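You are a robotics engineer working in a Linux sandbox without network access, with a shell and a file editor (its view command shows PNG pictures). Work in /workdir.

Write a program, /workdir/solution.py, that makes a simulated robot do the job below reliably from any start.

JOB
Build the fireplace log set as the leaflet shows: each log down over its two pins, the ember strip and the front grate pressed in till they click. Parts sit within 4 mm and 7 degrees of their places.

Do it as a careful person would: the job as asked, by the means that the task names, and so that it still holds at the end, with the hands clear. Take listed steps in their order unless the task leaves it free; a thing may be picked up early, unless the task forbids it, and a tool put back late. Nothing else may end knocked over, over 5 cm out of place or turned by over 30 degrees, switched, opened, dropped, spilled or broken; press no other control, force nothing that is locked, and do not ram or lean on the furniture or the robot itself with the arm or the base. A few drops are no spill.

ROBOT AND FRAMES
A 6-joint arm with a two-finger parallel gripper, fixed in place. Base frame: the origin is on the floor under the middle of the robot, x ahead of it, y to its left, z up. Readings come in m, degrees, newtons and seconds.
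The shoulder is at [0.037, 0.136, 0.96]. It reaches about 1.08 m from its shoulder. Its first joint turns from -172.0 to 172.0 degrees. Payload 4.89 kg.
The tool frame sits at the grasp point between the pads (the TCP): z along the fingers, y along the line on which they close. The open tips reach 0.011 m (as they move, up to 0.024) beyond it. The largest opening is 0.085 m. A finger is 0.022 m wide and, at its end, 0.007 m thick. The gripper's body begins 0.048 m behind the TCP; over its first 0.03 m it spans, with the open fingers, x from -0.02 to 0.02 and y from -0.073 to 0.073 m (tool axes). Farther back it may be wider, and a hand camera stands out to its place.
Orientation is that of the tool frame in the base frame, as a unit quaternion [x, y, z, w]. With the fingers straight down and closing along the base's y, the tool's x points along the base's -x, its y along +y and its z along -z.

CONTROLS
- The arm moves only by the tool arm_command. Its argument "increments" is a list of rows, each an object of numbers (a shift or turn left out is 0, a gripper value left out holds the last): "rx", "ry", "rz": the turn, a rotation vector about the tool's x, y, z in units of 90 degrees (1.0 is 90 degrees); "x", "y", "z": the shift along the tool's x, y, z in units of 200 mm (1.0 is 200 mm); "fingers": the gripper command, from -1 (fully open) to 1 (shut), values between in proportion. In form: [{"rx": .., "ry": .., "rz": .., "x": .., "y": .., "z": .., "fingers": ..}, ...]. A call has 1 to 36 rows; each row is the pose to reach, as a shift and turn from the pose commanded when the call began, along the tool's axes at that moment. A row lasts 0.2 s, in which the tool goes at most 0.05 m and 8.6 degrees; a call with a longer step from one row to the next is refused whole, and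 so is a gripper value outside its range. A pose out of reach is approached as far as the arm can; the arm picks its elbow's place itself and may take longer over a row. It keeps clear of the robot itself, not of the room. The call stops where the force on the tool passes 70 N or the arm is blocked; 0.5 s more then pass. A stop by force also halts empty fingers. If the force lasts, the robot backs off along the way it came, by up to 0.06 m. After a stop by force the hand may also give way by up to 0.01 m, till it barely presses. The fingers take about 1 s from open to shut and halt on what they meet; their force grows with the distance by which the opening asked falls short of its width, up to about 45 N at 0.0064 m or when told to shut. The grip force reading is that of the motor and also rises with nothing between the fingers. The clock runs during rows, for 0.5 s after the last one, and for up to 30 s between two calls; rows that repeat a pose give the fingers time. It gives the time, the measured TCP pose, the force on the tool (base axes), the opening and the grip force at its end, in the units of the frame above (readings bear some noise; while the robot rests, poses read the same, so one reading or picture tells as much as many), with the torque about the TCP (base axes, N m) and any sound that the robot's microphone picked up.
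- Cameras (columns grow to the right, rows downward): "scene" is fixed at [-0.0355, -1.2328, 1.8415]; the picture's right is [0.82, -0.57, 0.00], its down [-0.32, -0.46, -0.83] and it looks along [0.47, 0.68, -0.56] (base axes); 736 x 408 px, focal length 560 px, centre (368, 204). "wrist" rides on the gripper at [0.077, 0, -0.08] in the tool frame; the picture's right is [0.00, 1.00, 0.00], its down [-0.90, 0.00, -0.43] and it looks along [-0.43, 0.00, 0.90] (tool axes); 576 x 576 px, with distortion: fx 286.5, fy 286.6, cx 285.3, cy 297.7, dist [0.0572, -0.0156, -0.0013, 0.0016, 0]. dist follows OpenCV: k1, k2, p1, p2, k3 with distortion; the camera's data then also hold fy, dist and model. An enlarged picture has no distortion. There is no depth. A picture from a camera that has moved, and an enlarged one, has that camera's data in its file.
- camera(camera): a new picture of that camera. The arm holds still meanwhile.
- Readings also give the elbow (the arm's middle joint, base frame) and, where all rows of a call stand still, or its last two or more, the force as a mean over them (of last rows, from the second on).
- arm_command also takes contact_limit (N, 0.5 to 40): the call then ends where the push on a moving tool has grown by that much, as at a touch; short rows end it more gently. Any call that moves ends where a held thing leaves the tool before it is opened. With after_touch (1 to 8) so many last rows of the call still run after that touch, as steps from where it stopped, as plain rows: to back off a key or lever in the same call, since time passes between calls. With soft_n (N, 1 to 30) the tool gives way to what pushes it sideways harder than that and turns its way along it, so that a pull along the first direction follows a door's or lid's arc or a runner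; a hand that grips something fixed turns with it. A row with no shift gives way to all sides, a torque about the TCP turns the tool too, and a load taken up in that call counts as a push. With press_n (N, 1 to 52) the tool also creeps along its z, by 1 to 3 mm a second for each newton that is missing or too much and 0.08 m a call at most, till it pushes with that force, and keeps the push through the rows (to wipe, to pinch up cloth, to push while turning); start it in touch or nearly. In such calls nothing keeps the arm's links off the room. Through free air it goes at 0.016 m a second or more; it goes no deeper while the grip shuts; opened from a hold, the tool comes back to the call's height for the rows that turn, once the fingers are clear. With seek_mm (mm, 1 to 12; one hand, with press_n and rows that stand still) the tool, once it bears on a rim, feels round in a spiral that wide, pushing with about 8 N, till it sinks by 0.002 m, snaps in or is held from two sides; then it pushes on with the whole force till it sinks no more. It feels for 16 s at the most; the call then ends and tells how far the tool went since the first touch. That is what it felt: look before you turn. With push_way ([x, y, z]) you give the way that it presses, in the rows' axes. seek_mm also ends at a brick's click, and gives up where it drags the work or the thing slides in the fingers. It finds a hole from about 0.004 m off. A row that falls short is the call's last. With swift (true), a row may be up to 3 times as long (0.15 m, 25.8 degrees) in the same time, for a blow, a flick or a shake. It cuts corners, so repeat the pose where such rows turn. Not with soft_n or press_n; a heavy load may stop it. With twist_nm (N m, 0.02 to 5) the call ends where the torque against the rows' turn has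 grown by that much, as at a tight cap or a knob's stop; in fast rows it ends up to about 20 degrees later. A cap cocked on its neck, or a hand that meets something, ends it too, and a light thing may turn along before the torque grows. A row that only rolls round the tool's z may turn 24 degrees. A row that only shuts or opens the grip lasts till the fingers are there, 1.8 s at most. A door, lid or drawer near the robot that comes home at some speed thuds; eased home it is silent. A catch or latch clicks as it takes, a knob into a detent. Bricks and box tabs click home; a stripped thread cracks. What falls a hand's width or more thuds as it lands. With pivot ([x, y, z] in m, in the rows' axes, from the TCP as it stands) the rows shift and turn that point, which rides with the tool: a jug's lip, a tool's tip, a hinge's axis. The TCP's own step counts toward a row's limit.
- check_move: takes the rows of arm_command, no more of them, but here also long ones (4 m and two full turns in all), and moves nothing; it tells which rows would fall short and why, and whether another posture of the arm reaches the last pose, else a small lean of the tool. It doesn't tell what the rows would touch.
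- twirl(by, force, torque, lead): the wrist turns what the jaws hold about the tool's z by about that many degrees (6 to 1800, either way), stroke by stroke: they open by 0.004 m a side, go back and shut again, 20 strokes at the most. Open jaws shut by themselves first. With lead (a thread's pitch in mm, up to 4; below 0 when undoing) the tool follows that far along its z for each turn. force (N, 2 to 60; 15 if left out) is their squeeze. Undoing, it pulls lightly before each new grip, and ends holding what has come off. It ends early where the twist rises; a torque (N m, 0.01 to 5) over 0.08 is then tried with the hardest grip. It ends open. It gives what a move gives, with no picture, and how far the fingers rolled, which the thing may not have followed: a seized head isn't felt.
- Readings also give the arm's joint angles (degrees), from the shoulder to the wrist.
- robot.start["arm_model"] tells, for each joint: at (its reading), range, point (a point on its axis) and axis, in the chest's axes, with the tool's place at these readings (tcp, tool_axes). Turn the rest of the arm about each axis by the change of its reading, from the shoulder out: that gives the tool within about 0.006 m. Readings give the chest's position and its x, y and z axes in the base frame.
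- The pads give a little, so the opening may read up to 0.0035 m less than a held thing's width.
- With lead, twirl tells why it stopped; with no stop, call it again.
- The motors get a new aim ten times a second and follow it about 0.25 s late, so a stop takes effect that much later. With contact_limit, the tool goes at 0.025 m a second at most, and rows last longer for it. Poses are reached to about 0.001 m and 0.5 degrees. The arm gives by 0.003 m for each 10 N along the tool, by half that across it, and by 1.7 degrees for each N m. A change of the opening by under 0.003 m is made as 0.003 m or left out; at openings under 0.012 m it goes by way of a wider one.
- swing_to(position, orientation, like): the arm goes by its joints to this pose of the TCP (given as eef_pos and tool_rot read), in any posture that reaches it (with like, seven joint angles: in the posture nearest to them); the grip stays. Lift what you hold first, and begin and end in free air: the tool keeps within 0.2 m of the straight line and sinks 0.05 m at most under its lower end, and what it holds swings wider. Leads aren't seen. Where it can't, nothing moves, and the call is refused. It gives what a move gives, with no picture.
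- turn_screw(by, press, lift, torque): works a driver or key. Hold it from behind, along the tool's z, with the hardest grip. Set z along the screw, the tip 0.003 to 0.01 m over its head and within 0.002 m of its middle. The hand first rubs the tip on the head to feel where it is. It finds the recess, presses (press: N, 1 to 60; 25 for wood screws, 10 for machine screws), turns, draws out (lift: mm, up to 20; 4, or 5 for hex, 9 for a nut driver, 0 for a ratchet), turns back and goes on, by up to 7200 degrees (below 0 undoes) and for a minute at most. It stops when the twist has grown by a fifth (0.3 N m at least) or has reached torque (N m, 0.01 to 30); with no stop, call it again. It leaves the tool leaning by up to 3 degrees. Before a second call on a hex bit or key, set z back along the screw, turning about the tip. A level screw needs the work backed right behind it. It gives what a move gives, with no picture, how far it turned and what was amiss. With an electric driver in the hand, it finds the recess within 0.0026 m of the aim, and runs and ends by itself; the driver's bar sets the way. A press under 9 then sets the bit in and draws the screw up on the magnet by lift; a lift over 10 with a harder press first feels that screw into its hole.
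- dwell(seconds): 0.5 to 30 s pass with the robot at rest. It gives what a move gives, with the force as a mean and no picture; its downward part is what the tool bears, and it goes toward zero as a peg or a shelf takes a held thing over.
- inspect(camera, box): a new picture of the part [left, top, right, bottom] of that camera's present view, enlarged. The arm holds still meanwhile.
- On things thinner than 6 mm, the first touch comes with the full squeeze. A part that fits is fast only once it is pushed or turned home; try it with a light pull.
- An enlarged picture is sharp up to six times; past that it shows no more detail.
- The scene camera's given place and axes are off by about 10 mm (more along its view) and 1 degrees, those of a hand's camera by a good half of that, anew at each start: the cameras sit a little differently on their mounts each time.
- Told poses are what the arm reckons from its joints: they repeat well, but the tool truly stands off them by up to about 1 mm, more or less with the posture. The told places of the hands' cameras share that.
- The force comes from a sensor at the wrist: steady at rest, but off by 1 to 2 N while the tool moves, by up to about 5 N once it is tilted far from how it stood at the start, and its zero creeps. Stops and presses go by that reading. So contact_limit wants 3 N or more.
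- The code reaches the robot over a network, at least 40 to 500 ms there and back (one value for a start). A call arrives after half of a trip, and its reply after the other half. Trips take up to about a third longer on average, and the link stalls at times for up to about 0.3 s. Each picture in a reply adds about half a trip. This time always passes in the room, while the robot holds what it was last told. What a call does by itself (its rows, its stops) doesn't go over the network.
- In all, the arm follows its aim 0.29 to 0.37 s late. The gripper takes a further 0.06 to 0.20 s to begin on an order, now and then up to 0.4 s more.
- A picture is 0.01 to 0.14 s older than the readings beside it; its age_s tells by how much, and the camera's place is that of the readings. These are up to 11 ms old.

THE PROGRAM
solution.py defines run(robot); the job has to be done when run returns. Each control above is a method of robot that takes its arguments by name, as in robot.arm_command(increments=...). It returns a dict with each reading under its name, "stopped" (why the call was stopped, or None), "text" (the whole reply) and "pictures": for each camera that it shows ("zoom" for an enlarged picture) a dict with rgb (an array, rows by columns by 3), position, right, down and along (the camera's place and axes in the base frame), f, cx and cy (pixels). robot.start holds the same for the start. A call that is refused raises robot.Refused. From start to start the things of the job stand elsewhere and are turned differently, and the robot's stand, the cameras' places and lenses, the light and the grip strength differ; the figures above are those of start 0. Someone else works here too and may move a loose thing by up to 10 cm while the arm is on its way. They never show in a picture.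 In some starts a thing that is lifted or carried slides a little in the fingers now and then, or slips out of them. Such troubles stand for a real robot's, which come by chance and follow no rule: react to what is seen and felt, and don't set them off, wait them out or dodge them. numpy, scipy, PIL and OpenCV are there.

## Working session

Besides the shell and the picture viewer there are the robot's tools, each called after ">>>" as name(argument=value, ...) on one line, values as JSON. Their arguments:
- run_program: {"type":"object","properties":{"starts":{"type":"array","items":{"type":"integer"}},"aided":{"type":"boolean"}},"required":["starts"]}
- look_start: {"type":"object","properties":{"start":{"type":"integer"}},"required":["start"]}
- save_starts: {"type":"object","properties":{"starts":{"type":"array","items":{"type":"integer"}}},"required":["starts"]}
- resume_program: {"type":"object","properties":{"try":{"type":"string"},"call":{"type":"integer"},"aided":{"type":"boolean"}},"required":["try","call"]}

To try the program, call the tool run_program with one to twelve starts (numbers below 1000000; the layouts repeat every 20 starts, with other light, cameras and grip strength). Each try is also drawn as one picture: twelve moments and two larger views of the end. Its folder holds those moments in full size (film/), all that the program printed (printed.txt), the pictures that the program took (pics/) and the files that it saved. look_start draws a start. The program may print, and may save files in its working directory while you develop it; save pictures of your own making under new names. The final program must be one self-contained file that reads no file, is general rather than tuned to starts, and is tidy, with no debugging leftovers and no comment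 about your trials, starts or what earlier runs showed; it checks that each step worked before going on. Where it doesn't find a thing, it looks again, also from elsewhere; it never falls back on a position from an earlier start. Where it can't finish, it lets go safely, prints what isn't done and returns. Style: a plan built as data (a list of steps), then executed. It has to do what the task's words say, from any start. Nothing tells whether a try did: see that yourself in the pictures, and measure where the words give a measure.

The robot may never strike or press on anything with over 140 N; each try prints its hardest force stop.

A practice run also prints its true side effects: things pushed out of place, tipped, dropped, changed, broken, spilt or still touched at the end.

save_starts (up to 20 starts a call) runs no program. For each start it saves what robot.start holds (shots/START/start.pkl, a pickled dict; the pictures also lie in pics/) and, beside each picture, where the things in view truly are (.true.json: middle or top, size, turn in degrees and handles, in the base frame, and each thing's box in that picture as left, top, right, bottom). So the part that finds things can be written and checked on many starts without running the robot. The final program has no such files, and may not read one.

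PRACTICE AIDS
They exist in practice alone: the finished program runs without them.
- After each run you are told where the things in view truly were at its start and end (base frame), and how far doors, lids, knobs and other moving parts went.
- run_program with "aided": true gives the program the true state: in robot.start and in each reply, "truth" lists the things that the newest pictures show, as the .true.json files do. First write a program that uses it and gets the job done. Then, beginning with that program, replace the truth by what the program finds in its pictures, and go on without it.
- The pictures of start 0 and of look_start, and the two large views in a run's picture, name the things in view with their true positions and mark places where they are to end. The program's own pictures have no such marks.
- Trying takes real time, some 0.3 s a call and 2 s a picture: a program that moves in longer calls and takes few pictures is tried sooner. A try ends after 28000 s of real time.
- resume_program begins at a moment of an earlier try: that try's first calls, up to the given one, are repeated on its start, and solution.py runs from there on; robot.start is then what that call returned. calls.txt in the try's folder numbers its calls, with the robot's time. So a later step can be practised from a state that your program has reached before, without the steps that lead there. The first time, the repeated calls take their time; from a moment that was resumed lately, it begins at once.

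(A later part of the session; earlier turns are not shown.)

```bash
cd /workdir && cat build.sh && cat src/a_geometry.py src/b_vision.py
```

```text
#!/bin/bash
cd /workdir; out=solution.py; : > $out
for f in src/[a-f]_*.py; do python3 -c "import sys;print(open('$f').read().strip('\n')+'\n\n')" >> $out; done
python3 -c "s=open('$out').read().rstrip('\n')+'\n';open('$out','w').write(s)"
for x in "$@"; do cat dev/$x.py >> $out; done
python3 -m pyflakes $out 2>/dev/null; python3 -c "import ast;ast.parse(open('$out').read())"; wc -l $out
"""Builds the fireplace log set: ember strip, five logs and front grate on the log bed.

The hand camera is calibrated on the bed, and every part is found by fitting its shape to
pictures. The job is the list PLAN; each step looks, acts, checks and tries again if needed.
Poses are 4 x 4 matrices in metres and angles are in degrees. Shapes are written in mm. A part's
x runs along its length and its z points up when it is built in. The bed's frame lies in the
middle of its top, with y toward the back.
"""
import itertools
from dataclasses import dataclass
from functools import lru_cache

import cv2
import numpy as np
from scipy.optimize import least_squares, minimize
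from scipy.spatial import ConvexHull, cKDTree
from scipy.spatial.distance import cdist
from scipy.spatial.transform import Rotation

MM = 0.001


# ---------------------------------------------------------------- poses and solids

def shift(x=0.0, y=0.0, z=0.0):
    pose = np.eye(4)
    pose[:3, 3] = x, y, z
    return pose


def turn(x=0.0, y=0.0, z=0.0):
    """A pure turn, given as a rotation vector."""
    pose = np.eye(4)
    pose[:3, :3] = cv2.Rodrigues(np.radians([x, y, z]))[0]
    return pose


def inverse(pose):
    return np.linalg.inv(pose)


def apply(pose, points):
    return np.asarray(points) @ pose[:3, :3].T + pose[:3, 3]


def unit(vectors):
    return vectors / np.maximum(np.linalg.norm(vectors, axis=-1, keepdims=True), 1e-12)


def rotation_vector(pose):
    return Rotation.from_matrix(pose[:3, :3]).as_rotvec(degrees=True)


def wrap(angle, period=360.0):
    return (angle + period / 2) % period - period / 2


def heading(pose):
    return np.degrees(np.arctan2(pose[1, 0], pose[0, 0]))


def pitch(pose):
    return np.degrees(np.arcsin(np.clip(-pose[2, 0], -1, 1)))


def roll(pose):
    return np.degrees(np.arctan2(pose[2, 1], pose[2, 2]))


def level(pose):
    """The pose without its pitch and roll."""
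    return shift(*pose[:3, 3]) @ turn(z=heading(pose))


def distance(a, b):
    return np.linalg.norm(a[:3, 3] - b[:3, 3])


class Solid:
    """The convex hull of some corners, given in mm."""

    def __init__(self, corners):
        self.corners = np.asarray(corners, float) * MM
        hull = ConvexHull(self.corners)
        self.planes, face = np.unique(hull.equations.round(6), axis=0, return_inverse=True)
        face = face.ravel()
        self.triangles = self.corners[hull.simplices]
        self.edges = np.array([(*np.delete(hull.simplices[i], k), face[i], face[j])
                               for i, row in enumerate(hull.neighbors) for k, j in enumerate(row)
                               if i < j and face[i] != face[j]])

    def gap(self, points):
        """How far outside each point is, at the least; below zero inside."""
        return (points @ self.planes[:, :3].T + self.planes[:, 3]).max(axis=1)

    def entry(self, eye, rays):
        """Where each ray from the eye enters, in units of its length; infinite if it misses."""
        slope = rays @ self.planes[:, :3].T
        slope[np.abs(slope) < 1e-12] = 1e-12
        crossing = -(self.planes[:, :3] @ eye + self.planes[:, 3]) / slope
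        near = np.where(slope < 0, crossing, -np.inf).max(axis=1)
        far = np.where(slope > 0, crossing, np.inf).min(axis=1)
        return np.where((near < far) & (near > 0), near, np.inf)

    def rim(self, eye):
        """The edges that bound the solid as seen from the eye, as pairs of corners."""
        facing = self.planes[:, :3] @ eye + self.planes[:, 3] > 0
        return self.corners[self.edges[facing[self.edges[:, 2]] != facing[self.edges[:, 3]], :2]]


def box(xs, ys, zs):
    return Solid(list(itertools.product(xs, ys, zs)))


def around(middle, half):
    return middle - half, middle + half


def ring(radius, count):
    angles = (np.arange(count) + 0.5) * 2 * np.pi / count
    return radius * np.stack([np.cos(angles), np.sin(angles)], axis=1)


def skin(solids, spacing=4 * MM):
    """Points all over the surfaces of the solids."""
    points = []
    for a, b, c in np.concatenate([solid.triangles for solid in solids]):
        count = int(max(np.linalg.norm(b - a), np.linalg.norm(c - a)) / spacing * 2) + 2
        u, v = np.mgrid[0:1:count * 1j, 0:1:count * 1j].reshape(2, -1, 1)
        points.append((a + u * (b - a) + v * (c - a))[(u + v <= 1.0001).ravel()])
    points = np.concatenate(points)
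    return points[np.unique(np.round(points / spacing), axis=0, return_index=True)[1]]


# ---------------------------------------------------------------- the parts

class Shape:
    """A kind of part: its solids, its size, its colour and the ways in which it can lie.

    colour holds the ranges of its tone, warmth and greenness, taken against the wood of the board.
    rolls are those at which it is looked for. tips says, for each roll at which it rests, from which
    rolls it tips there when it is let go.
    marks are the outlines of its slots or holes, and lumps are solids with no definite outline.
    """

    def __init__(self, solids, size, colour, tips=None, rolls=(0,), marks=(), holes=(), lumps=()):
        self.solids, self.bulk = solids, [*solids, *lumps]
        self.length, self.width, self.height = np.array(size) * MM
        self.colour, self.tips, self.rolls = colour, tips, rolls
        self.marks = [np.array(mark) * MM for mark in marks]
        self.holes = np.array(holes) * MM
        self.corners = np.concatenate([solid.corners for solid in self.bulk])
        self.skin = skin(self.bulk)

    def lowest(self, pose):
        return apply(pose, self.corners)[:, 2].min()

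    def set_on(self, pose, ground):
        return shift(z=ground - self.lowest(pose)) @ pose


ORANGE = (-1.8, 0.3), (0.42, 3.0), (-1, 0.12)
BROWN = (-1.4, -0.12), (-0.07, 0.4), (-1, -0.015)
WHITE = (0.08, 1.0), (-0.7, -0.16), (-1, 0.09)
LIGHT_GREY = (-0.55, 0.15), (-0.7, -0.16), (-1, 0.09)
GREY = (-1.8, -0.05), (-0.7, -0.16), (-1, 0.09)
BLACK = (-2.4, -0.55), (-0.7, -0.1), (-1, 0.09)

HOLE_RADIUS = 4.3
PINS = [(-110, -24, 60), (-40, -24, 33), (40, -24, 60), (110, -24, 33), (-55, 48, 60), (75, 48, 60)]
POST_PITCH = 29.75
BED_HEIGHT = 20 * MM
BOARD_SIZE = np.array([0.8, 0.31])
BOARD_POINTS = np.mgrid[-0.39:0.39:0.008, -0.15:0.15:0.008, 0:1].reshape(3, -1).T


def log_shape(length, width, height, spacing, colour):
    limit = np.arcsin(height / width)
    side = [(width / 2 * np.cos(a), width / 2 * np.sin(a)) for a in np.linspace(-limit, limit, 6)]
    solid = Solid([(x, way * y, z) for x in around(0, length / 2) for way in (-1, 1) for y, z in side])
    holes = [(x, 0, height / 2) for x in around(0, spacing / 2)]
    marks = [np.c_[ring(HOLE_RADIUS, 12), np.zeros(12)] + hole for hole in holes]
    return Shape([solid], (length, width, height), colour, {0: range(0, 92, 2)}, marks=marks, holes=holes)


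def bed_shape():
    solids = [box(around(0, 147), around(0, 75), (-10, 0)), box(around(0, 150), around(0, 78), (-20, -10))]
    solids += [Solid([(x + u, y + v, z) for u, v in ring(3.7, 6) for z in (0, top)]) for x, y, top in PINS]
    slots = [[(-x, y - half, 0), (x, y - half, 0), (x, y + half, 0), (-x, y + half, 0)]
             for x, y, half in ((110.5, 10, 10.5), (125.5, -63, 8.5))]
    return Shape(solids, (300, 156, 20), GREY, marks=slots)


def strip_shape():
    bar = box(around(0, 110), around(0, 10), around(0, 10))
    lumps = Solid([(x, way * y, z) for x in around(0, 108) for way in (-1, 1) for y, z in ((7, 10), (6.2, 13), (2.5, 16))])
    tips = {0: range(0, 32, 2), 90: range(90, 124, 4), 141: range(141, 160, 4)}
    return Shape([bar], (220, 20, 20), ORANGE, tips, rolls=(0, 141, -141, 180), lumps=[lumps])


def grate_shape():
    solids = [box(around(0, 125), around(0, 7.9), around(0, 7.75)), box(around(0, 125), around(0, 3), (28.25, 32.75))]
    for x in np.arange(-4, 5) * POST_PITCH:
        solids.append(box(around(x, 3), around(0, 2.75), (7.75, 28.25)))
        solids.append(Solid([(x + u * size, v * size, z) for u, v in ring(1, 6)
                             for size, z in ((3, 32.75), (3.5, 35.5), (1, 43))]))
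    return Shape(solids, (250, 16, 15.5), BLACK, {0: range(0, 13, 3), 98: [98]}, rolls=(0, 98, -98))


BED = bed_shape()
STRIP = strip_shape()
GRATE = grate_shape()
BACK_LOG = log_shape(250, 48, 40, 130, BROWN)
FRONT_LOG = log_shape(124, 45, 40, 70, LIGHT_GREY)
BIRCH_LOG = log_shape(135, 33, 28, 90.6, WHITE)
CHARRED_LOG = log_shape(120, 31, 27, 80.1, BLACK)


# ---------------------------------------------------------------- the hand

DOWN = turn(y=180)
FULL_OPENING = 0.085
FINGER_HALF_WIDTH = 11 * MM
CAMERA_AXES = turn(y=-25.46) @ turn(z=90)
CAMERA_PLACE = shift(0.077, 0, -0.08)


def tip_reach(opening):
    """How far the fingertips stand out beyond the TCP."""
    link = 0.0571
    return 0.024 - link + np.sqrt(link ** 2 - (opening / 2 - 0.005) ** 2)


@lru_cache(maxsize=None)
def hand_solids(opening_mm):
    """The fingers, their links, the gripper's body and the camera, in the tool frame."""
    pad, tip = opening_mm / 2, tip_reach(opening_mm * MM) / MM
    finger = [(11, pad, tip), (11, pad + 7, tip), (11, pad, tip - 37), (11, pad + 13, tip - 37)]
    knuckle = [(14, pad + 5, tip - 36), (14, pad + 13, tip - 36), (20, pad + 31, tip - 46),
               (20, pad + 31, tip - 57), (20, 66, -85), (20, 8, -85), (20, 8, -60)]
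    solids = [Solid([(front * x, side * y, z) for x, y, z in corners for front in (-1, 1)])
              for corners in (finger, knuckle) for side in (-1, 1)]
    solids.append(Solid([(x, y, z) for x, y in ring(41, 12) for z in (-240, -95)]
                        + [(x, y, -56) for x in (-16, 16) for y in (-22, 22)]))
    return solids, solids + [box((38, 100), (-20, 20), (-125, -76)), box((-60, -36), (-20, 20), (-125, -80))]


def hand_corners(opening):
    return np.concatenate([solid.corners for solid in hand_solids(round(opening / MM))[1]])
# ---------------------------------------------------------------- pictures

def plateau(values, low, high, soft):
    return np.clip(0.5 + np.minimum(values - low, high - values) / (2 * soft), 0, 1)


def colour_terms(colour):
    """Log brightness, warmth and greenness."""
    red, green, blue = np.moveaxis(np.log(colour + 0.02), -1, 0)
    return (red + green + blue) / 3, red - blue, green - (red + blue) / 2


def likeness(shape, colour):
    """From 0 to 1, how well colours taken against the wood suit this kind of part."""
    return np.prod([plateau(term, *span, soft)
                    for term, span, soft in zip(colour_terms(colour), shape.colour, (0.12, 0.07, 0.03))], axis=0)


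def sample(image, pixels):
    flat = pixels.reshape(-1, 2).astype(np.float32)
    padded = np.resize(flat, (len(flat) // 1024 + 1, 1024, 2))
    values = cv2.remap(image, padded[..., 0], padded[..., 1], cv2.INTER_LINEAR, borderMode=cv2.BORDER_REPLICATE)
    return values.reshape(-1, *image.shape[2:])[:len(flat)].reshape(*pixels.shape[:-1], *image.shape[2:])


class Mount:
    """How the hand camera truly sits, against its told place; shared by all pictures."""

    def __init__(self):
        self.error = np.eye(4)
        self.wood = np.array([0.75, 0.62, 0.46], np.float32)


class Picture:
    """An undistorted picture of the hand camera."""

    def __init__(self, data, position, opening, mount):
        axes = np.eye(4)
        axes[:3, :3] = Rotation.from_matrix(np.array([data["right"], data["down"], data["along"]]).T).as_matrix()
        self.tool = shift(*position) @ axes @ inverse(CAMERA_AXES)
        self.told = self.tool @ CAMERA_PLACE @ CAMERA_AXES
        self.mount = mount
        self.focal = data["f"]
        self.centre = np.array([data["cx"], data["cy"]]) - 0.5
        self.hand = hand_solids(round(opening / MM))[0]
        self.rgb = cv2.GaussianBlur(np.asarray(data["rgb"], np.float32) / 255, (0, 0), 0.8)
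        self.size = np.array(self.rgb.shape[1::-1])
        self.colour, self.likenesses = self.rgb / mount.wood, {}

    @property
    def pose(self):
        return self.told @ self.mount.error

    @property
    def eye(self):
        return self.pose[:3, 3]

    def project(self, points):
        seen = apply(inverse(self.pose), points)
        return seen[..., :2] / np.maximum(seen[..., 2:], 1e-3) * self.focal + self.centre

    def within(self, pixels, border=1):
        return ((pixels > border) & (pixels < self.size - 1 - border)).all(axis=-1)

    def balance(self, points):
        """Takes the colours against the wood that shows at these points of the board."""
        pixels = self.project(points)
        colours = sample(self.rgb, pixels[self.within(pixels)])
        tone, warmth, green = colour_terms(colours)
        woody = (warmth > 0.2) & (warmth < 0.75) & (green > -0.005) & (green < 0.13) & (tone > -1.0)
        if woody.sum() > 40:
            bright = woody & (tone >= np.percentile(tone[woody], 30))
            self.mount.wood = np.median(colours[bright], axis=0)
            self.colour, self.likenesses = self.rgb / self.mount.wood, {}

    def likeness(self, shape):
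        if shape not in self.likenesses:
            self.likenesses[shape] = likeness(shape, self.colour).astype(np.float32)
        return self.likenesses[shape]

    def mask(self, solids, pose, grow=0):
        """The pixels that these solids cover."""
        image = np.zeros(self.rgb.shape[:2], np.uint8)
        for solid in solids:
            pixels = np.clip(self.project(apply(pose, solid.corners)), -2e4, 2e4)
            cv2.fillConvexPoly(image, cv2.convexHull(np.round(pixels * 8).astype(np.int32)), 1, shift=3)
        if grow:
            image = cv2.dilate(image, np.ones((2 * grow + 1, 2 * grow + 1), np.uint8))
        return image.astype(bool)

    def covered(self, others):
        """The pixels that the hand and the other bodies cover."""
        masks = [self.mask(shape.bulk, pose, 2) for shape, pose in others]
        return np.any([self.mask(self.hand, self.tool, 2), *masks], axis=0)

    def hidden(self, points, others):
        """Which points lie outside the picture, or behind the hand or one of the other bodies."""
        hidden = ~self.within(self.project(points))
        for solids, pose in [(self.hand, self.tool), *((shape.bulk, at) for shape, at in others)]:
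            back = inverse(pose)
            eye = apply(back, self.eye)
            rays = apply(back, points) - eye
            for solid in solids:
                hidden |= solid.entry(eye, rays) < 0.995
        return hidden


# ---------------------------------------------------------------- fitting shapes to pictures

def spread(segments, spacing):
    """Evenly spaced points on line segments, with the stretch that each stands for."""
    points, stretches = [], []
    for a, b in segments:
        count = max(1, round(np.linalg.norm(b - a) / spacing))
        points.append(a + (np.arange(count)[:, None] + 0.5) / count * (b - a))
        stretches.append(np.tile((b - a) / count, (count, 1)))
    return np.concatenate(points), np.concatenate(stretches)


def outline(shape, eye):
    """Points on the shape's silhouette and marks: place, stretch, outward way, and which are marks."""
    def samples(segments, middle):
        points, stretches = spread(segments, 6 * MM)
        outward = unit(np.cross(stretches, points - eye))
        outward *= np.sign(((points - middle) * outward).sum(axis=1, keepdims=True))
        return np.stack([points, stretches, outward])

    rims = np.concatenate([samples(solid.rim(eye), solid.corners.mean(axis=0)) for solid in shape.solids], axis=1)
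    beside = rims[0] + 0.6 * MM * rims[2] - eye
    rims = rims[:, np.all([np.isinf(solid.entry(eye, beside)) for solid in shape.solids], axis=0)]
    marks = [samples(zip(mark, np.roll(mark, 1, axis=0)), mark.mean(axis=0))
             for mark in shape.marks if unit(eye - mark.mean(axis=0))[2] > 0.25]
    points, stretches, outward = np.concatenate([rims, *marks], axis=1)
    return points, stretches, outward, np.arange(len(points)) >= rims.shape[1]


def find_edges(shape, pose, picture, others, span):
    """Looks across the outline, up to span either way, for the part's edges in the picture.

    Gives the outline's points, the planes through the camera in which their edges lie, and weights.
    """
    points, stretches, outward, marked = outline(shape, apply(inverse(pose), picture.eye))
    places, stretches, outward = apply(pose, points), stretches @ pose[:3, :3].T, outward @ pose[:3, :3].T
    seen = ~picture.hidden(places, [*others, (shape, pose)] if shape is BED else others)
    for way in (-1, 1):
        seen &= ~picture.hidden(places + way * (span / 2 + MM) * outward, [])
    points, places, stretches, outward, marked = (a[seen] for a in (points, places, stretches, outward, marked))
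    step = span / 8
    across = np.arange(-12, 13) * step
    probes = (places[:, None, None] + across[:, None, None] * outward[:, None, None]
              + np.linspace(-0.4, 0.4, 5)[:, None] * stretches[:, None, None])
    profile = sample(picture.colour, picture.project(probes)).mean(axis=2)
    change = profile[:, 4:-2] - profile[:, 2:-4]
    contrast = np.sqrt(change.mean(axis=2) ** 2 + 4 * (change[..., 0] - change[..., 2]) ** 2)
    contrast /= profile.mean(axis=(1, 2))[:, None] + 0.15
    like = likeness(shape, profile)
    inner, outer = (like[:, :-6] + like[:, 1:-5]) / 2, (like[:, 6:] + like[:, 5:-1]) / 2
    trust = np.where(marked[:, None], np.where(change.mean(axis=2) > 0, 1.0, 0.3), 0.25 + 0.75 * inner * (1 - 0.7 * outer))
    merit = trust * contrast / (contrast + 0.15) * np.exp(-0.5 * (across[3:-3] / span) ** 2)
    peaks = (contrast[:, 1:-1] >= contrast[:, :-2]) & (contrast[:, 1:-1] >= contrast[:, 2:])
    best = np.argmax(merit[:, 1:-1] * peaks, axis=1) + 1
    rows = np.arange(len(points))
    before, peak, after = (contrast[rows, best + k] for k in (-1, 0, 1))
    offset = across[best + 3] + step * np.clip(0.5 * (after - before) / np.maximum(2 * peak - before - after, 1e-6), -1, 1)
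    planes = unit(np.cross(stretches, places + offset[:, None] * outward - picture.eye)) @ picture.pose[:3, :3]
    weights = merit[rows, best] * peaks[rows, best - 1] * np.sqrt(np.linalg.norm(stretches, axis=1) / (6 * MM))
    return points, planes, weights * np.where(marked & bool(len(shape.holes)), 3.0, 1.0)


def nudged(pose, change):
    """The pose after a shift (mm) and a turn (degrees) along its own level axes."""
    frame = level(pose)
    return frame @ shift(*change[:3] * MM) @ turn(*change[3:6]) @ inverse(frame) @ pose


def fit(shape, start, pictures, others, slack, spans=(6, 4, 2.5, 1.5), calibrate=False):
    """Fits the pose to the edges in the pictures; slack says how freely each of its terms may go.

    Gives the pose and the share of the outline that lies on an edge. With calibrate, the camera's
    mount is fitted as well.
    """
    mount, first_error = pictures[0].mount, pictures[0].mount.error
    slack = np.array([*slack, *((10, 10, 10, 1, 1, 1) if calibrate else ())], float)
    change, support = np.zeros(len(slack)), 0.0

    def error_for(terms):
        return first_error @ shift(*terms[6:9] * MM) @ turn(*terms[9:]) if calibrate else first_error

    for span in spans:
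        found = [find_edges(shape, nudged(start, change), picture, others, span * MM) for picture in pictures]
        weights = np.concatenate([edges[2] for edges in found])
        if len(weights) < 10:
            return start, 0.0

        def misses(terms):
            pose, error = nudged(start, terms), error_for(terms)
            return np.concatenate([(apply(inverse(picture.told @ error) @ pose, points) * planes).sum(axis=1)
                                   for picture, (points, planes, _) in zip(pictures, found)]) / MM

        for width in (span, span / 2, span / 3):
            pull = weights / np.sqrt(1 + (misses(change) / width) ** 2) ** 2
            change = least_squares(lambda terms: np.r_[misses(terms) * pull, terms / slack], change, method="lm").x
        mount.error = error_for(change)
        support = np.mean((np.abs(misses(change)) < 1.0) * np.minimum(weights / 0.3, 1))
    return nudged(start, change), support
```

```bash
cd /workdir && cat src/c_search.py src/d_arm.py
```

```text
# ---------------------------------------------------------------- finding parts

CELL = 2.5 * MM
CELLS = np.stack(np.meshgrid(np.arange(-0.6, 0.6, CELL), np.arange(-0.32, 0.32, CELL), [0.0]), axis=-1)[:, :, 0]


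def likeness_map(shape, pictures, plane, others):
    """How much each cell of a level plane looks like this kind of part, where no known body is."""
    total, count = np.full(CELLS.shape[:2], 0.003), np.full(CELLS.shape[:2], 0.01)
    for picture in pictures:
        pixels = picture.project(apply(plane, CELLS))
        seen = picture.within(pixels) & (sample(picture.covered(others).astype(np.float32), pixels) < 0.5)
        total += seen * sample(picture.likeness(shape), pixels)
        count += seen
    return (total / count).astype(np.float32)


def matches(shape, like, plane, allowed, count):
    """The best places for the part's footprint on a likeness map, as (score, level pose)."""
    reach = int((shape.length / 2 + shape.width / 2 + 12 * MM) / CELL)
    rows, columns = np.mgrid[-reach:reach + 1, -reach:reach + 1] * CELL
    angles, scores = np.arange(0, 180, 4), []
    for angle in np.radians(angles):
        outside = np.maximum(np.abs(columns * np.cos(angle) + rows * np.sin(angle)) - shape.length / 2,
                             np.abs(rows * np.cos(angle) - columns * np.sin(angle)) - shape.width / 2)
        core, border = outside < 0, (outside > 3 * MM) & (outside < 12 * MM)
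        scores.append(cv2.filter2D(like, -1, core / core.sum() - 0.8 * border / border.sum()))
    best, angle_of = np.where(allowed, np.max(scores, axis=0), -1), np.argmax(scores, axis=0)
    found = []
    for _ in range(count):
        cell = np.unravel_index(np.argmax(best), best.shape)
        found.append((best[cell], plane @ shift(*CELLS[cell]) @ turn(z=angles[angle_of[cell]])))
        offsets = np.abs(apply(inverse(found[-1][1]) @ plane, CELLS))
        best[(offsets[..., 0] < 0.65 * shape.length) & (offsets[..., 1] < shape.width / 2 + 0.015)] = -1
    return found


def overlap(shape, pose, pictures, others):
    """From 0 to 1, how well the part at this pose coincides with a patch of its colour."""
    common = union = 1e-6
    for picture in pictures:
        like, hand = picture.likeness(shape), picture.covered([])
        inside = picture.mask(shape.solids, pose) & ~hand
        grow = round(6 * MM * picture.focal / distance(picture.pose, pose))
        beside = picture.mask(shape.solids, pose, grow) & ~picture.mask(shape.bulk, pose) & ~picture.covered(others)
        common += like[inside].sum()
        union += inside.sum() + like[beside].sum() + 1
    return common / union


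def hole_contrast(shape, pose, pictures, others):
    """How much darker than their surroundings the places of a log's holes are."""
    spots = np.r_[ring(2 * MM, 6), ring(7 * MM, 12)]
    contrasts = []
    for picture, way, hole in itertools.product(pictures, (1, -1), shape.holes):
        points = apply(pose, np.c_[spots, np.zeros(len(spots))] + hole * (1, 1, way))
        if way * unit(picture.eye - points[0]) @ pose[:3, 2] > 0.3 and not picture.hidden(points, others).any():
            tone = colour_terms(sample(picture.colour, picture.project(points)))[0]
            contrasts.append(np.percentile(tone[6:], 25) - tone[:6].mean())
    return np.sum(contrasts) / (len(contrasts) + 0.5)


def rolled(pose, angle):
    return level(pose) @ turn(y=pitch(pose)) @ turn(x=angle)


def log_roll(shape, pose, pictures, others):
    """The roll at which a log's holes show; a log that shows none lies on its side."""
    angles = np.arange(-88, 92, 4)
    contrasts = [max(hole_contrast(shape, rolled(pose, angle) @ shift(x=along * MM), pictures, others)
                     for along in (-2, 0, 2)) for angle in angles]
    return angles[np.argmax(contrasts)] if max(contrasts) > 0.3 else 90


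def lump_share(pose, pictures):
    """How much of the strip's colour stands out beyond the face that this pose has on top."""
    points = np.linspace((-0.1, 0, 0.0125), (0.1, 0, 0.0125), 60)
    shares = [0.0]
    for picture in pictures:
        eye = apply(inverse(pose), picture.eye)
        clear = np.isinf(STRIP.solids[0].entry(eye, points - (0, 0, 1.3 * MM) - eye))
        clear &= ~picture.hidden(apply(pose, points), [])
        if clear.sum() > 20:
            shares.append(sample(picture.likeness(STRIP), picture.project(apply(pose, points[clear]))).mean())
    return max(shares)


def strip_roll(pose, pictures):
    """The roll at which the strip's lumps show; lumps that don't stand out to a side are on top."""
    base = wrap(roll(pose), 90)
    share, angle = max((lump_share(rolled(pose, base + way), pictures), base + way) for way in (-90, 90))
    return angle if share > 0.25 else base


def lying_pose(shape, guess, pictures, others, ground=None):
    """Fits a part near the guess, in each way that it can lie: flat on the ground, or else freely.

    Gives a score from 0 to 2 and the pose.
    """
    slack = (30, 30, 15, 5, 10, 10) if ground is None else (30, 30, 0.2, 0.05, 0.05, 10)
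    results = []
    for angle in shape.rolls:
        start = rolled(guess, angle)
        pose, support = fit(shape, start if ground is None else shape.set_on(start, ground),
                            pictures, others, slack, (10, 7, 4, 2.5, 1.5))
        if shape is STRIP and angle == 0:
            pose = rolled(pose, strip_roll(pose, pictures))
        if len(shape.holes):
            start = rolled(pose, log_roll(shape, pose, pictures, others))
            pose, support = fit(shape, start if ground is None else shape.set_on(start, ground),
                                pictures, others, (30, 30, max(slack[2], 0.5), 5, slack[4], 10), (4, 2.5, 1.5))
        results.append((overlap(shape, pose, pictures, others) + support, pose))
    return max(results, key=lambda result: result[0])


def find_bed(picture, spot, done):
    """The pose of the bed that bears the done steps' parts, searched for around a spot; None if it isn't seen."""
    results = [(0.0, None)]
    for rise in (-0.04, 0, 0.04):
        plane = spot @ shift(z=rise)
        like = np.max([likeness_map(shape, [picture], plane, []) for shape in {BED, *(step.shape for step in done)}], axis=0)
        for (_, guess), flip in itertools.product(matches(BED, like, plane, True, 2), (0, 180)):
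            pose = guess @ turn(z=flip)
            for spans in ((14, 10, 7), (4, 3)):
                parts = [(step.shape, step.seat(pose)) for step in done]
                pose, support = fit(BED, pose, [picture], parts, (30, 30, 30, 0.05, 0.05, 10), spans)
            bodies = [(BED, pose), *parts]
            cover = np.mean([overlap(shape, at, [picture], without(bodies, at)) for shape, at in bodies])
            results.append((support + cover, pose))
    score, pose = max(results, key=lambda result: result[0])
    return pose if score > 0.9 else None


def spine(shape, pose):
    return apply(pose, np.linspace((-shape.length / 2, 0, 0), (shape.length / 2, 0, 0), 25))


def find_parts(shapes, pictures, known, board):
    """One loose part for each of the shapes, as far as they show on the board: (shape, pose)."""
    allowed = (np.abs(CELLS[..., 0]) < 0.53) & (CELLS[..., 1] > -0.26) & (CELLS[..., 1] < 0.19)
    options, missing, guesses = [], list(shapes), []
    for shape in dict.fromkeys(shapes):
        plane = board @ shift(z=0.55 * shape.height)
        like = likeness_map(shape, pictures, plane, known)
        options += [(score, shape, pose) for score, pose in matches(shape, like, plane, allowed, 4)]
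    for score, shape, guess in sorted(options, key=lambda option: -option[0]):
        taken = any((cdist(spine(shape, guess), spine(*other)).min(axis=1) < 0.015).mean() > 0.3 for other in guesses)
        if score > 0.35 and shape in missing and not taken:
            missing.remove(shape)
            guesses.append((shape, guess))
    return [(shape, lying_pose(shape, guess, pictures, known + without(guesses, guess), board[2, 3])[1])
            for shape, guess in guesses]


def without(bodies, pose):
    return [body for body in bodies if body[1] is not pose]


def seated_pose(shape, seat, pictures, others):
    """Fits a part near its seat; gives the share of its outline that shows there, and its pose."""
    pose, support = fit(shape, seat, pictures, others, (5, 5, 5, 2, 3, 3), (5, 3, 2, 1.5))
    return support, pose


# ---------------------------------------------------------------- watching a part in the fingers

GRAINS = (1.3 * MM, 0.6 * MM)
SLIDES = list(itertools.product(range(-36, 37, 3), range(-3, 13, 3), range(-21, 22, 3), [0]))


def texture(picture, grain):
    """The picture's pattern of light and dark at about this size, as seen on a held part."""
    tone, blur = np.log(picture.rgb.mean(axis=2) + 0.05), grain * picture.focal / 0.12
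    return cv2.GaussianBlur(tone, (0, 0), blur) - cv2.GaussianBlur(tone, (0, 0), 3 * blur)


class Imprint:
    """The surface of a part as it looked when it was gripped, by which any later slide is measured."""

    def __init__(self, shape, pose, picture):
        shown = picture.mask(shape.solids, pose) & ~picture.mask(picture.hand, picture.tool, 8)
        pixels = np.argwhere(shown[::5, ::5])[:, ::-1] * 5
        camera = inverse(pose) @ picture.pose
        rays = np.c_[(pixels - picture.centre) / picture.focal, np.ones(len(pixels))] @ camera[:3, :3].T
        depth = np.min([solid.entry(camera[:3, 3], rays) for solid in shape.solids], axis=0)
        hit = np.isfinite(depth)
        self.points = camera[:3, 3] + rays[hit] * depth[hit, None]
        self.patterns = [sample(texture(picture, grain), pixels[hit]) for grain in GRAINS]
        self.in_tool = inverse(picture.tool) @ pose

    def slid(self, slide):
        """The part's pose in the tool frame after it went along, down, swung and rolled."""
        along, down, swing, spin = slide
        return shift(along * MM, 0, down * MM) @ turn(y=swing) @ self.in_tool @ turn(x=spin)

    def find(self, picture):
        """How well the surface is recognised in this picture, from 0 to 1, and the part's pose in the tool frame."""
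        textures = [texture(picture, grain) for grain in GRAINS]
        hand = picture.mask(picture.hand, picture.tool, 8).astype(np.float32)

        def mismatch(slide, fine):
            pixels = picture.project(apply(picture.tool @ self.slid(slide), self.points))
            seen = picture.within(pixels) & (sample(hand, pixels) < 0.5)
            if seen.sum() < 50:
                return 0.0
            agreement = np.corrcoef(self.patterns[fine][seen], sample(textures[fine], pixels[seen]))[0, 1]
            return -agreement * seen.mean() ** 0.3

        def refine(start):
            simplex = np.r_[[start], start + 1.5 * np.eye(4)]
            return minimize(mismatch, start, (1,), "Nelder-Mead", options=dict(initial_simplex=simplex, xatol=0.05, fatol=1e-3))

        still = -mismatch(np.zeros(4), 1)
        starts = [(0, 0, 0, 0), *sorted(SLIDES, key=lambda slide: mismatch(slide, 0))[:6]]
        best = min((refine(np.array(start, float)) for start in starts), key=lambda result: result.fun)
        return (-best.fun, self.slid(best.x)) if -best.fun > still + 0.08 else (still, self.in_tool)
# ---------------------------------------------------------------- the arm

SHOULDER = np.array([0.06, 0.0, 0.96])
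ARM_LENGTH = 0.817
RELEASE = 5 * MM


class Setback(Exception):
    """Something didn't go as planned, so the step has to look again and start over."""


def split(tool):
    """The tool's yaw, and its lean from straight down as a rotation vector."""
    _, _, z, w = Rotation.from_matrix((tool @ DOWN)[:3, :3]).as_quat()
    yaw = wrap(np.degrees(2 * np.arctan2(z, w)))
    return yaw, rotation_vector(turn(z=-yaw) @ tool @ DOWN)


def between(start, goal, share):
    """A pose on the way between two; the yaw never passes 180 degrees, where the wrist would wind up."""
    yaw, lean, place = (a + share * (b - a) for a, b in zip((*split(start), start[:3, 3]), (*split(goal), goal[:3, 3])))
    return shift(*place) @ turn(z=yaw) @ turn(*lean) @ DOWN


def wrist_joints(tool):
    """The angle of the first joint, and the places of the wrist and of the forearm's end."""
    wrist = apply(tool, (0, 0, -0.242))
    x, y, _ = wrist - SHOULDER
    swing = np.arctan2(y, x) - np.arcsin(min(0.133 / np.hypot(x, y), 1))
    side = np.array([-np.sin(swing), np.cos(swing), 0])
    return np.degrees(swing), wrist, wrist - 0.1 * unit(np.cross(tool[:3, 2], side)) - 0.133 * side


def reachable(tool, spare=0.01):
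    swing, _, forearm = wrist_joints(tool)
    yaw, lean = split(tool)
    return (0.25 < np.linalg.norm(forearm - SHOULDER) < ARM_LENGTH - spare
            and abs(yaw) < 170 and abs(swing - yaw) < 152 and np.linalg.norm(lean) < 60)


class Arm:
    """Moves, grips and takes pictures. aim is the pose last told, and holding the width of what it holds."""

    def __init__(self, robot):
        self.robot, self.reply = robot, robot.start
        self.lens = robot.start["pictures"]["wrist"]
        self.mount = Mount()
        self.aim = self.pose
        self.holding = 0
        self.snaps = 0

    @property
    def pose(self):
        pose = shift(*self.reply["eef_pos"])
        pose[:3, :3] = Rotation.from_quat(self.reply["tool_rot"]).as_matrix()
        return pose

    @property
    def opening(self):
        return self.reply["grip_width"]

    @property
    def force(self):
        return np.array(self.reply["contact_force"])

    def send(self, rows, goal, **options):
        self.reply = self.robot.arm_command(increments=rows, **options)
        self.snaps += any(line.startswith("heard") and ("snap" in line or "click" in line)
                          for line in self.reply["text"].splitlines())
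        arrived = (not self.reply["stopped"] and distance(goal, self.pose) < 2.5 * MM
                   and np.linalg.norm(rotation_vector(inverse(goal) @ self.pose)) < 1.5)
        self.aim = between(goal, self.pose, 0.25) if arrived else self.pose
        if "left the tool" in (self.reply["stopped"] or "") or (self.holding and self.opening < 2.5 * MM):
            self.grip(max(self.holding, self.opening) + RELEASE)
            raise Setback("it slipped out of the fingers")

    def move(self, goal, pace=0.04, **options):
        """Goes straight to the goal, pace at a time; False if a contact_limit ended the way early."""
        start = self.aim
        turning = np.hypot(split(goal)[0] - split(start)[0], np.linalg.norm(split(goal)[1] - split(start)[1]))
        count = int(max(distance(start, goal) / pace, turning / 7)) + 1
        poses = [between(start, goal, min(k / count, 1)) for k in range(1, count + 3)]
        for part in np.array_split(poses, int(max(len(poses) / 36.01, turning / 160)) + 1):
            steps = [inverse(self.aim) @ pose for pose in part]
            rows = [dict(zip(("x", "y", "z", "rx", "ry", "rz"), map(float, (*step[:3, 3] / 0.2, *rotation_vector(step) / 90))))
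                    for step in steps]
            self.send(rows, part[-1], **options)
            if self.reply["stopped"] and "contact_limit" not in options:
                raise Setback(f"the arm was stopped: {self.reply['stopped']}")
            if self.reply["stopped"]:
                return False
        return True

    def push(self, depth):
        """Aims that much further along the fingers, whatever is in the way."""
        self.send([{"z": depth / 0.2 * share} for share in (0.5, 1, 1)], self.aim @ shift(z=depth))

    def grip(self, opening):
        self.holding = 0
        self.send([{"fingers": float(np.clip(1 - 2 * opening / FULL_OPENING, -1, 1))}] * 2, self.aim)

    def picture(self, points):
        """An enlarged picture of that part of the hand camera's view which holds these points."""
        size = self.lens["rgb"].shape[0]
        seen = apply(inverse(self.pose @ CAMERA_PLACE @ CAMERA_AXES @ self.mount.error), points)
        pixels = seen[:, :2] / np.maximum(seen[:, 2:], 0.02) * self.lens["f"] + (self.lens["cx"], self.lens["cy"])
        low, high = np.clip([pixels.min(axis=0) - 30, pixels.max(axis=0) + 30], 0, size)
        side = int(np.clip(max(high - low), size / 4, size))
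        left, top = (int(value) for value in np.clip((low + high - side) / 2, 0, size - side))
        reply = self.robot.inspect(camera="wrist", box=[left, top, left + side, top + side])
        return Picture(reply["pictures"]["zoom"], self.pose[:3, 3], self.opening, self.mount)
```

```bash
cd /workdir && cat src/e_plan.py
```

```text
# ---------------------------------------------------------------- planning holds and ways

FLIPS = (turn(), turn(z=180))
CLEAR_HEIGHT = 0.1
BACK_LIMIT = 0.185
# The room beside the part and the margin to other things with which the open fingers may come down (mm).
CLEARANCES = [(11, 5), (8, 4.5), (5.5, 3.5), (3.5, 2.5)]
# Pinches for a strip that has rolled over: least and most roll, cost, the hand's roll, y, z, width, tips (mm).
STRIP_PINCHES = [(45, 115, 0, 68, 4.8, 3, 28, -3.5), (45, 115, 12, 90, 0, 3, 26, -2),
                 (115, 160, 0, 135, 0, 0, 28, -4), (160, 180, 0, 180, 0, 0, 20, 1)]


@dataclass(frozen=True)
class Step:
    """One part to build in; lengths in mm.

    place is x and y on the bed, the height of its underside and its yaw. entry is how far above
    that it meets its pins or slot, and drop how far it may be left to sink by itself. It is gripped
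    where it is thick, offset from its middle, with the fingertips tips above its underside. Before
    it goes in, it is looked at this far aside, toward the front. presses are the spots on its top
    (x, z and the fingers' yaw) at which it can be pressed home; one that clicks has to be.
    """
    name: str
    shape: Shape
    place: tuple
    entry: float
    drop: float
    thick: float
    tips: float
    presses: tuple
    clicks: bool = False
    offset: float = 0
    aside: float = 0

    def seat(self, bed):
        x, y, z, yaw = self.place
        return bed @ shift(x * MM, y * MM, z * MM + self.shape.height / 2) @ turn(z=yaw)


class Room:
    """What the hand has to keep clear of: the board, the things behind it, and the bodies on it."""

    def __init__(self, board, bodies):
        self.board = board
        self.points = np.concatenate([np.full((1, 3), 9.0), *(apply(pose, shape.skin) for shape, pose in bodies)])
        self.tree = cKDTree(self.points)

    def admits(self, tool, opening, margin):
        corners = apply(inverse(self.board) @ tool, hand_corners(opening))
        joints = apply(inverse(self.board), wrist_joints(tool)[1:])
        if corners[:, 2].min() < min(margin, 0.5 * MM) or joints[:, 2].min() < 0.085:
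            return False
        if any(((points[:, 1] + radius > BACK_LIMIT) & (points[:, 2] - radius < 0.27)).any()
               for points, radius in ((corners, 0), (joints, 0.055))):
            return False
        points = apply(inverse(tool), self.points)
        points = points[(np.abs(points[:, 0] - 0.02) < 0.09) & (np.abs(points[:, 1]) < 0.085) & (points[:, 2] < 0.03)]
        return not len(points) or all(solid.gap(points).min() > margin for solid in hand_solids(round(opening / MM))[1])

    def passes(self, tool, opening, margin):
        """Whether the hand can come to this pose along its fingers, and rise from it."""
        return (all(reachable(pose) for pose in (tool, shift(z=CLEAR_HEIGHT) @ tool, tool @ shift(z=-0.05)))
                and all(self.admits(tool @ shift(z=-back), opening, margin) for back in (0, 0.012, 0.025, 0.045)))

    def gap(self, shape, pose):
        """How far a part at this pose is from the nearest body."""
        return self.tree.query(apply(pose, shape.skin[::4]), distance_upper_bound=0.03)[0].min()

    def has_place(self, shape, pose, margin):
        """Whether the part can lie there: on the board, with this margin to the other bodies."""
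        beyond = np.abs(apply(inverse(self.board) @ pose, shape.corners)[:, :2]) - BOARD_SIZE / 2
        return beyond.max() < -6 * MM and self.gap(shape, pose) > margin


def viewpoint(eye, target, yaw, room):
    """The tool pose that puts the camera as near to eye as it can go, facing the target."""
    eye = np.array(eye, float)
    for _ in range(40):
        ahead, left, up = apply(turn(z=-yaw), target - eye)
        sideways, outward = np.degrees([np.arctan2(left, np.hypot(ahead, up)), np.arctan2(ahead, -up)])
        tool = shift(*eye) @ turn(z=yaw) @ turn(x=0.6 * sideways) @ turn(y=13.5 - outward) @ DOWN @ inverse(CAMERA_PLACE)
        if reachable(tool, 0.025) and room.admits(tool, FULL_OPENING, 0.02):
            break
        eye += (-0.015 * eye[0], -0.015 * eye[1], 0.002)
    return tool


def pinch(tips, width):
    """The tool pose whose fingertips, closed to this width, stand at the frame tips and point down its z."""
    return tips @ DOWN @ shift(z=-tip_reach(width))


def holds(step, pose):
    """Ways to grip the part as it lies, as (cost, tool pose in the part's frame, width)."""
    shape, tilt = step.shape, roll(pose)
    if shape is GRATE and abs(tilt) > 45:
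        yield from post_holds(tilt)
        return
    if shape is STRIP and abs(tilt) > 45:
        side = np.sign(tilt)
        pinches = [(cost, shift(0, side * y * MM, z * MM) @ turn(x=-side * angle), width * MM, tips * MM, (0,))
                   for least, most, cost, angle, y, z, width, tips in STRIP_PINCHES if least < abs(tilt) <= most]
    elif len(shape.holes) and abs(tilt) > 12:
        pinches = [(0, turn(x=-tilt), (shape.width + shape.height) / 2, -4.5 * MM, (0,))]
    else:
        pinches = [(0, shift(step.offset * MM), step.thick * MM, step.tips * MM - shape.height / 2, (0, 4 * MM))]
    alongs = np.arange(-1, 3) * POST_PITCH * MM if shape is GRATE else np.linspace(-0.36, 0.36, 13) * shape.length
    for cost, frame, width, tips, rises in pinches:
        for along, lean, rise in itertools.product(alongs, (0, -10, -20, -30, 10, 20, 30), rises):
            low = tips + rise + FINGER_HALF_WIDTH * abs(np.sin(np.radians(lean)))
            if low < tips + 1 * MM or len(rises) > 1:
                yield (cost + abs(along) / 0.015 + abs(lean + pitch(pose)) / 5 + rise / 0.002,
                       pinch(frame @ shift(along, 0, low) @ turn(y=lean), width), width)


def post_holds(tilt):
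    """Ways to grip a post of the lying grate, with a corner of each finger in the windows beside it.

    A hand that leans toward the finials can stand the grate up; the other way it can only carry it.
    """
    side = np.sign(tilt)
    for post, lean, flip in itertools.product((0, -1, 1), (50, -40), FLIPS):
        corner = shift(post * POST_PITCH * MM, -side * 3.2 * MM, 20.3 * MM) @ turn(x=-side * 98)
        tips = corner @ turn(z=-side * 90) @ turn(y=lean) @ shift(x=-np.sign(lean) * FINGER_HALF_WIDTH) @ flip
        yield 2 * abs(post) + (lean < 0) * 20, pinch(tips, 6 * MM), 6 * MM


def approach_opening(tool, width, room):
    """The widest useful opening with which the hand gets to this pose; None if there is none."""
    into_windows = width < 0.01 and tool[2, 2] > -0.82
    openings = ((width + 2 * spare * MM, margin * MM) for spare, margin in ([(7, 2)] if into_windows else CLEARANCES))
    return next((opening for opening, margin in openings if room.passes(tool, opening, margin)), None)


def seating(step, bed, hold, width, room):
    """How a part held like this goes in: (cost, its seat, how far above that it is let go), or None."""
    options = []
    for flip in FLIPS:
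        seat = step.seat(bed) @ flip
        yaw, lean = split(seat @ hold)
        drop = next((drop for drop in np.arange(0, step.drop + 0.1, 2) * MM
                     if room.passes(shift(z=drop) @ seat @ hold, width + RELEASE, 0.5 * MM)), None)
        if drop is not None and np.linalg.norm(lean) < 35:
            options.append((abs(yaw + 15) / 100 + drop / 0.004, seat, drop))
    return min(options, key=lambda option: option[0], default=None)


def tipped(shape, stance, angle):
    """Where a part that stands on one edge comes to lie when it tips over that edge to this roll."""
    pivot = shape.corners[np.argmin(apply(turn(x=roll(stance)), shape.corners)[:, 2])]
    return shape.set_on(shift(y=apply(stance, pivot)[1] - apply(turn(x=angle), pivot)[1]) @ turn(x=angle), 0)


def easy_holds(step, pose):
    """The best way or two to grip the part as it lies, as (tool pose in the part's frame, width)."""
    options = list(holds(step, pose))
    least = min(cost for cost, _, _ in options)
    return [(hold, width) for cost, hold, width in options if cost < least + 0.1]


def laying(step, pose, hold, width, room):
    """Where to set down a part held like this, as upright as can be and easy to grip again, or None."""
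    shape, side, bare = step.shape, np.sign(roll(pose)) or 1, Room(room.board, [])
    spots = [room.board @ shift(x, y) @ turn(z=yaw) for x in np.arange(-0.36, 0.361, 0.02)
             for y in np.arange(-0.14, 0.13, 0.01) for yaw in range(0, 360, 45)]
    spots.sort(key=lambda spot: distance(spot, pose) + abs(wrap(heading(spot) - heading(pose))) / 2000
               + 0.5 * np.linalg.norm(spot[:2, 3]))
    for (resting, angles), slope in itertools.product(shape.tips.items(), (0, 0.5, 1)):
        for angle in angles:
            stance = shape.set_on(turn(y=slope * pitch(pose)) @ turn(x=side * angle), 0)
            trial = room.board @ shift(y=-0.1) @ stance @ hold
            if np.linalg.norm(split(trial)[1]) > 58 or not bare.admits(trial, width + RELEASE, 0.5 * MM):
                continue
            rest = tipped(shape, stance, side * resting)
            mishap = tipped(shape, stance, side * 90) if angle > resting + 12 else rest
            regrips = easy_holds(step, rest)
            for spot in spots:
                if (reachable(spot @ stance @ hold, 0.02) and room.has_place(shape, spot @ rest, 0.018)
                        and room.has_place(shape, spot @ mishap, 0.016) and room.passes(spot @ stance @ hold, width + RELEASE, 4 * MM)
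                        and any(reachable(spot @ rest @ again, 0.03) and room.passes(spot @ rest @ again, size + 0.014, 4 * MM)
                                for again, size in regrips)):
                    return spot @ stance
    return None


def picking(step, pose, bed, room, built):
    """The best way to pick the part up: (its pose, the hold, its width, the opening), or None.

    built is the room without the loose parts. A hold with which it can go straight in comes first.
    """
    options = sorted(((cost + abs(split(pose @ flip @ hold)[0] + 15) / 100, pose @ flip, hold, width)
                      for flip in FLIPS for cost, hold, width in holds(step, pose @ flip)), key=lambda option: option[0])
    direct, others = [], []
    for cost, lying, hold, width in options:
        if direct and cost > min(option[0] for option in direct):
            break
        opening = approach_opening(lying @ hold, width, room)
        if opening:
            way = seating(step, bed, hold, width, built)
            cost += (0.022 + width - opening) / 0.006 + (way[0] if way else 0)
            (direct if way else others).append((cost, lying, hold, width, opening))
    if direct:
        return min(direct, key=lambda option: option[0])[1:]
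    return next((option[1:] for option in sorted(others, key=lambda option: option[0])[:6]
                 if laying(step, *option[1:4], room) is not None), None)


def shoving(step, pose, room):
    """How to push a part along its length to where it can be gripped: the hand's first and last pose, or None."""
    shape = step.shape
    least_gap = min(room.gap(shape, pose), 4 * MM) - 1 * MM
    options = sorted(holds(step, pose), key=lambda option: option[0])[:25]
    for way, forward, flip in itertools.product(np.arange(0.04, 0.2, 0.02), FLIPS, FLIPS):
        frame = level(pose) @ forward
        lane = [shift(*frame[:3, 0] * share) @ pose for share in np.arange(way, 0, -0.01)]
        middle, *ends = apply(inverse(room.board) @ lane[0], [(x * shape.length, 0, 0) for x in (0, -0.5, 0.5)])
        if (np.abs(middle[:2]) > BOARD_SIZE / 2 - 0.03).any() or max(end[1] for end in ends) > BACK_LIMIT - 0.02:
            continue
        tips = frame @ shift(-shape.length / 2 - FINGER_HALF_WIDTH, 0, -0.25 * shape.height)
        hands = [pinch(tips @ shift(x) @ flip, 0) for x in np.linspace(-7 * MM, way, 5)]
        if (all(room.gap(shape, place) > least_gap for place in lane) and all(room.passes(hand, 0, 2 * MM) for hand in hands)
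                and any(room.passes(lane[0] @ hold @ turned, width + 0.012, 4 * MM)
                        for _, hold, width in options for turned in FLIPS)):
            return hands[0], hands[-1]
    return None
```

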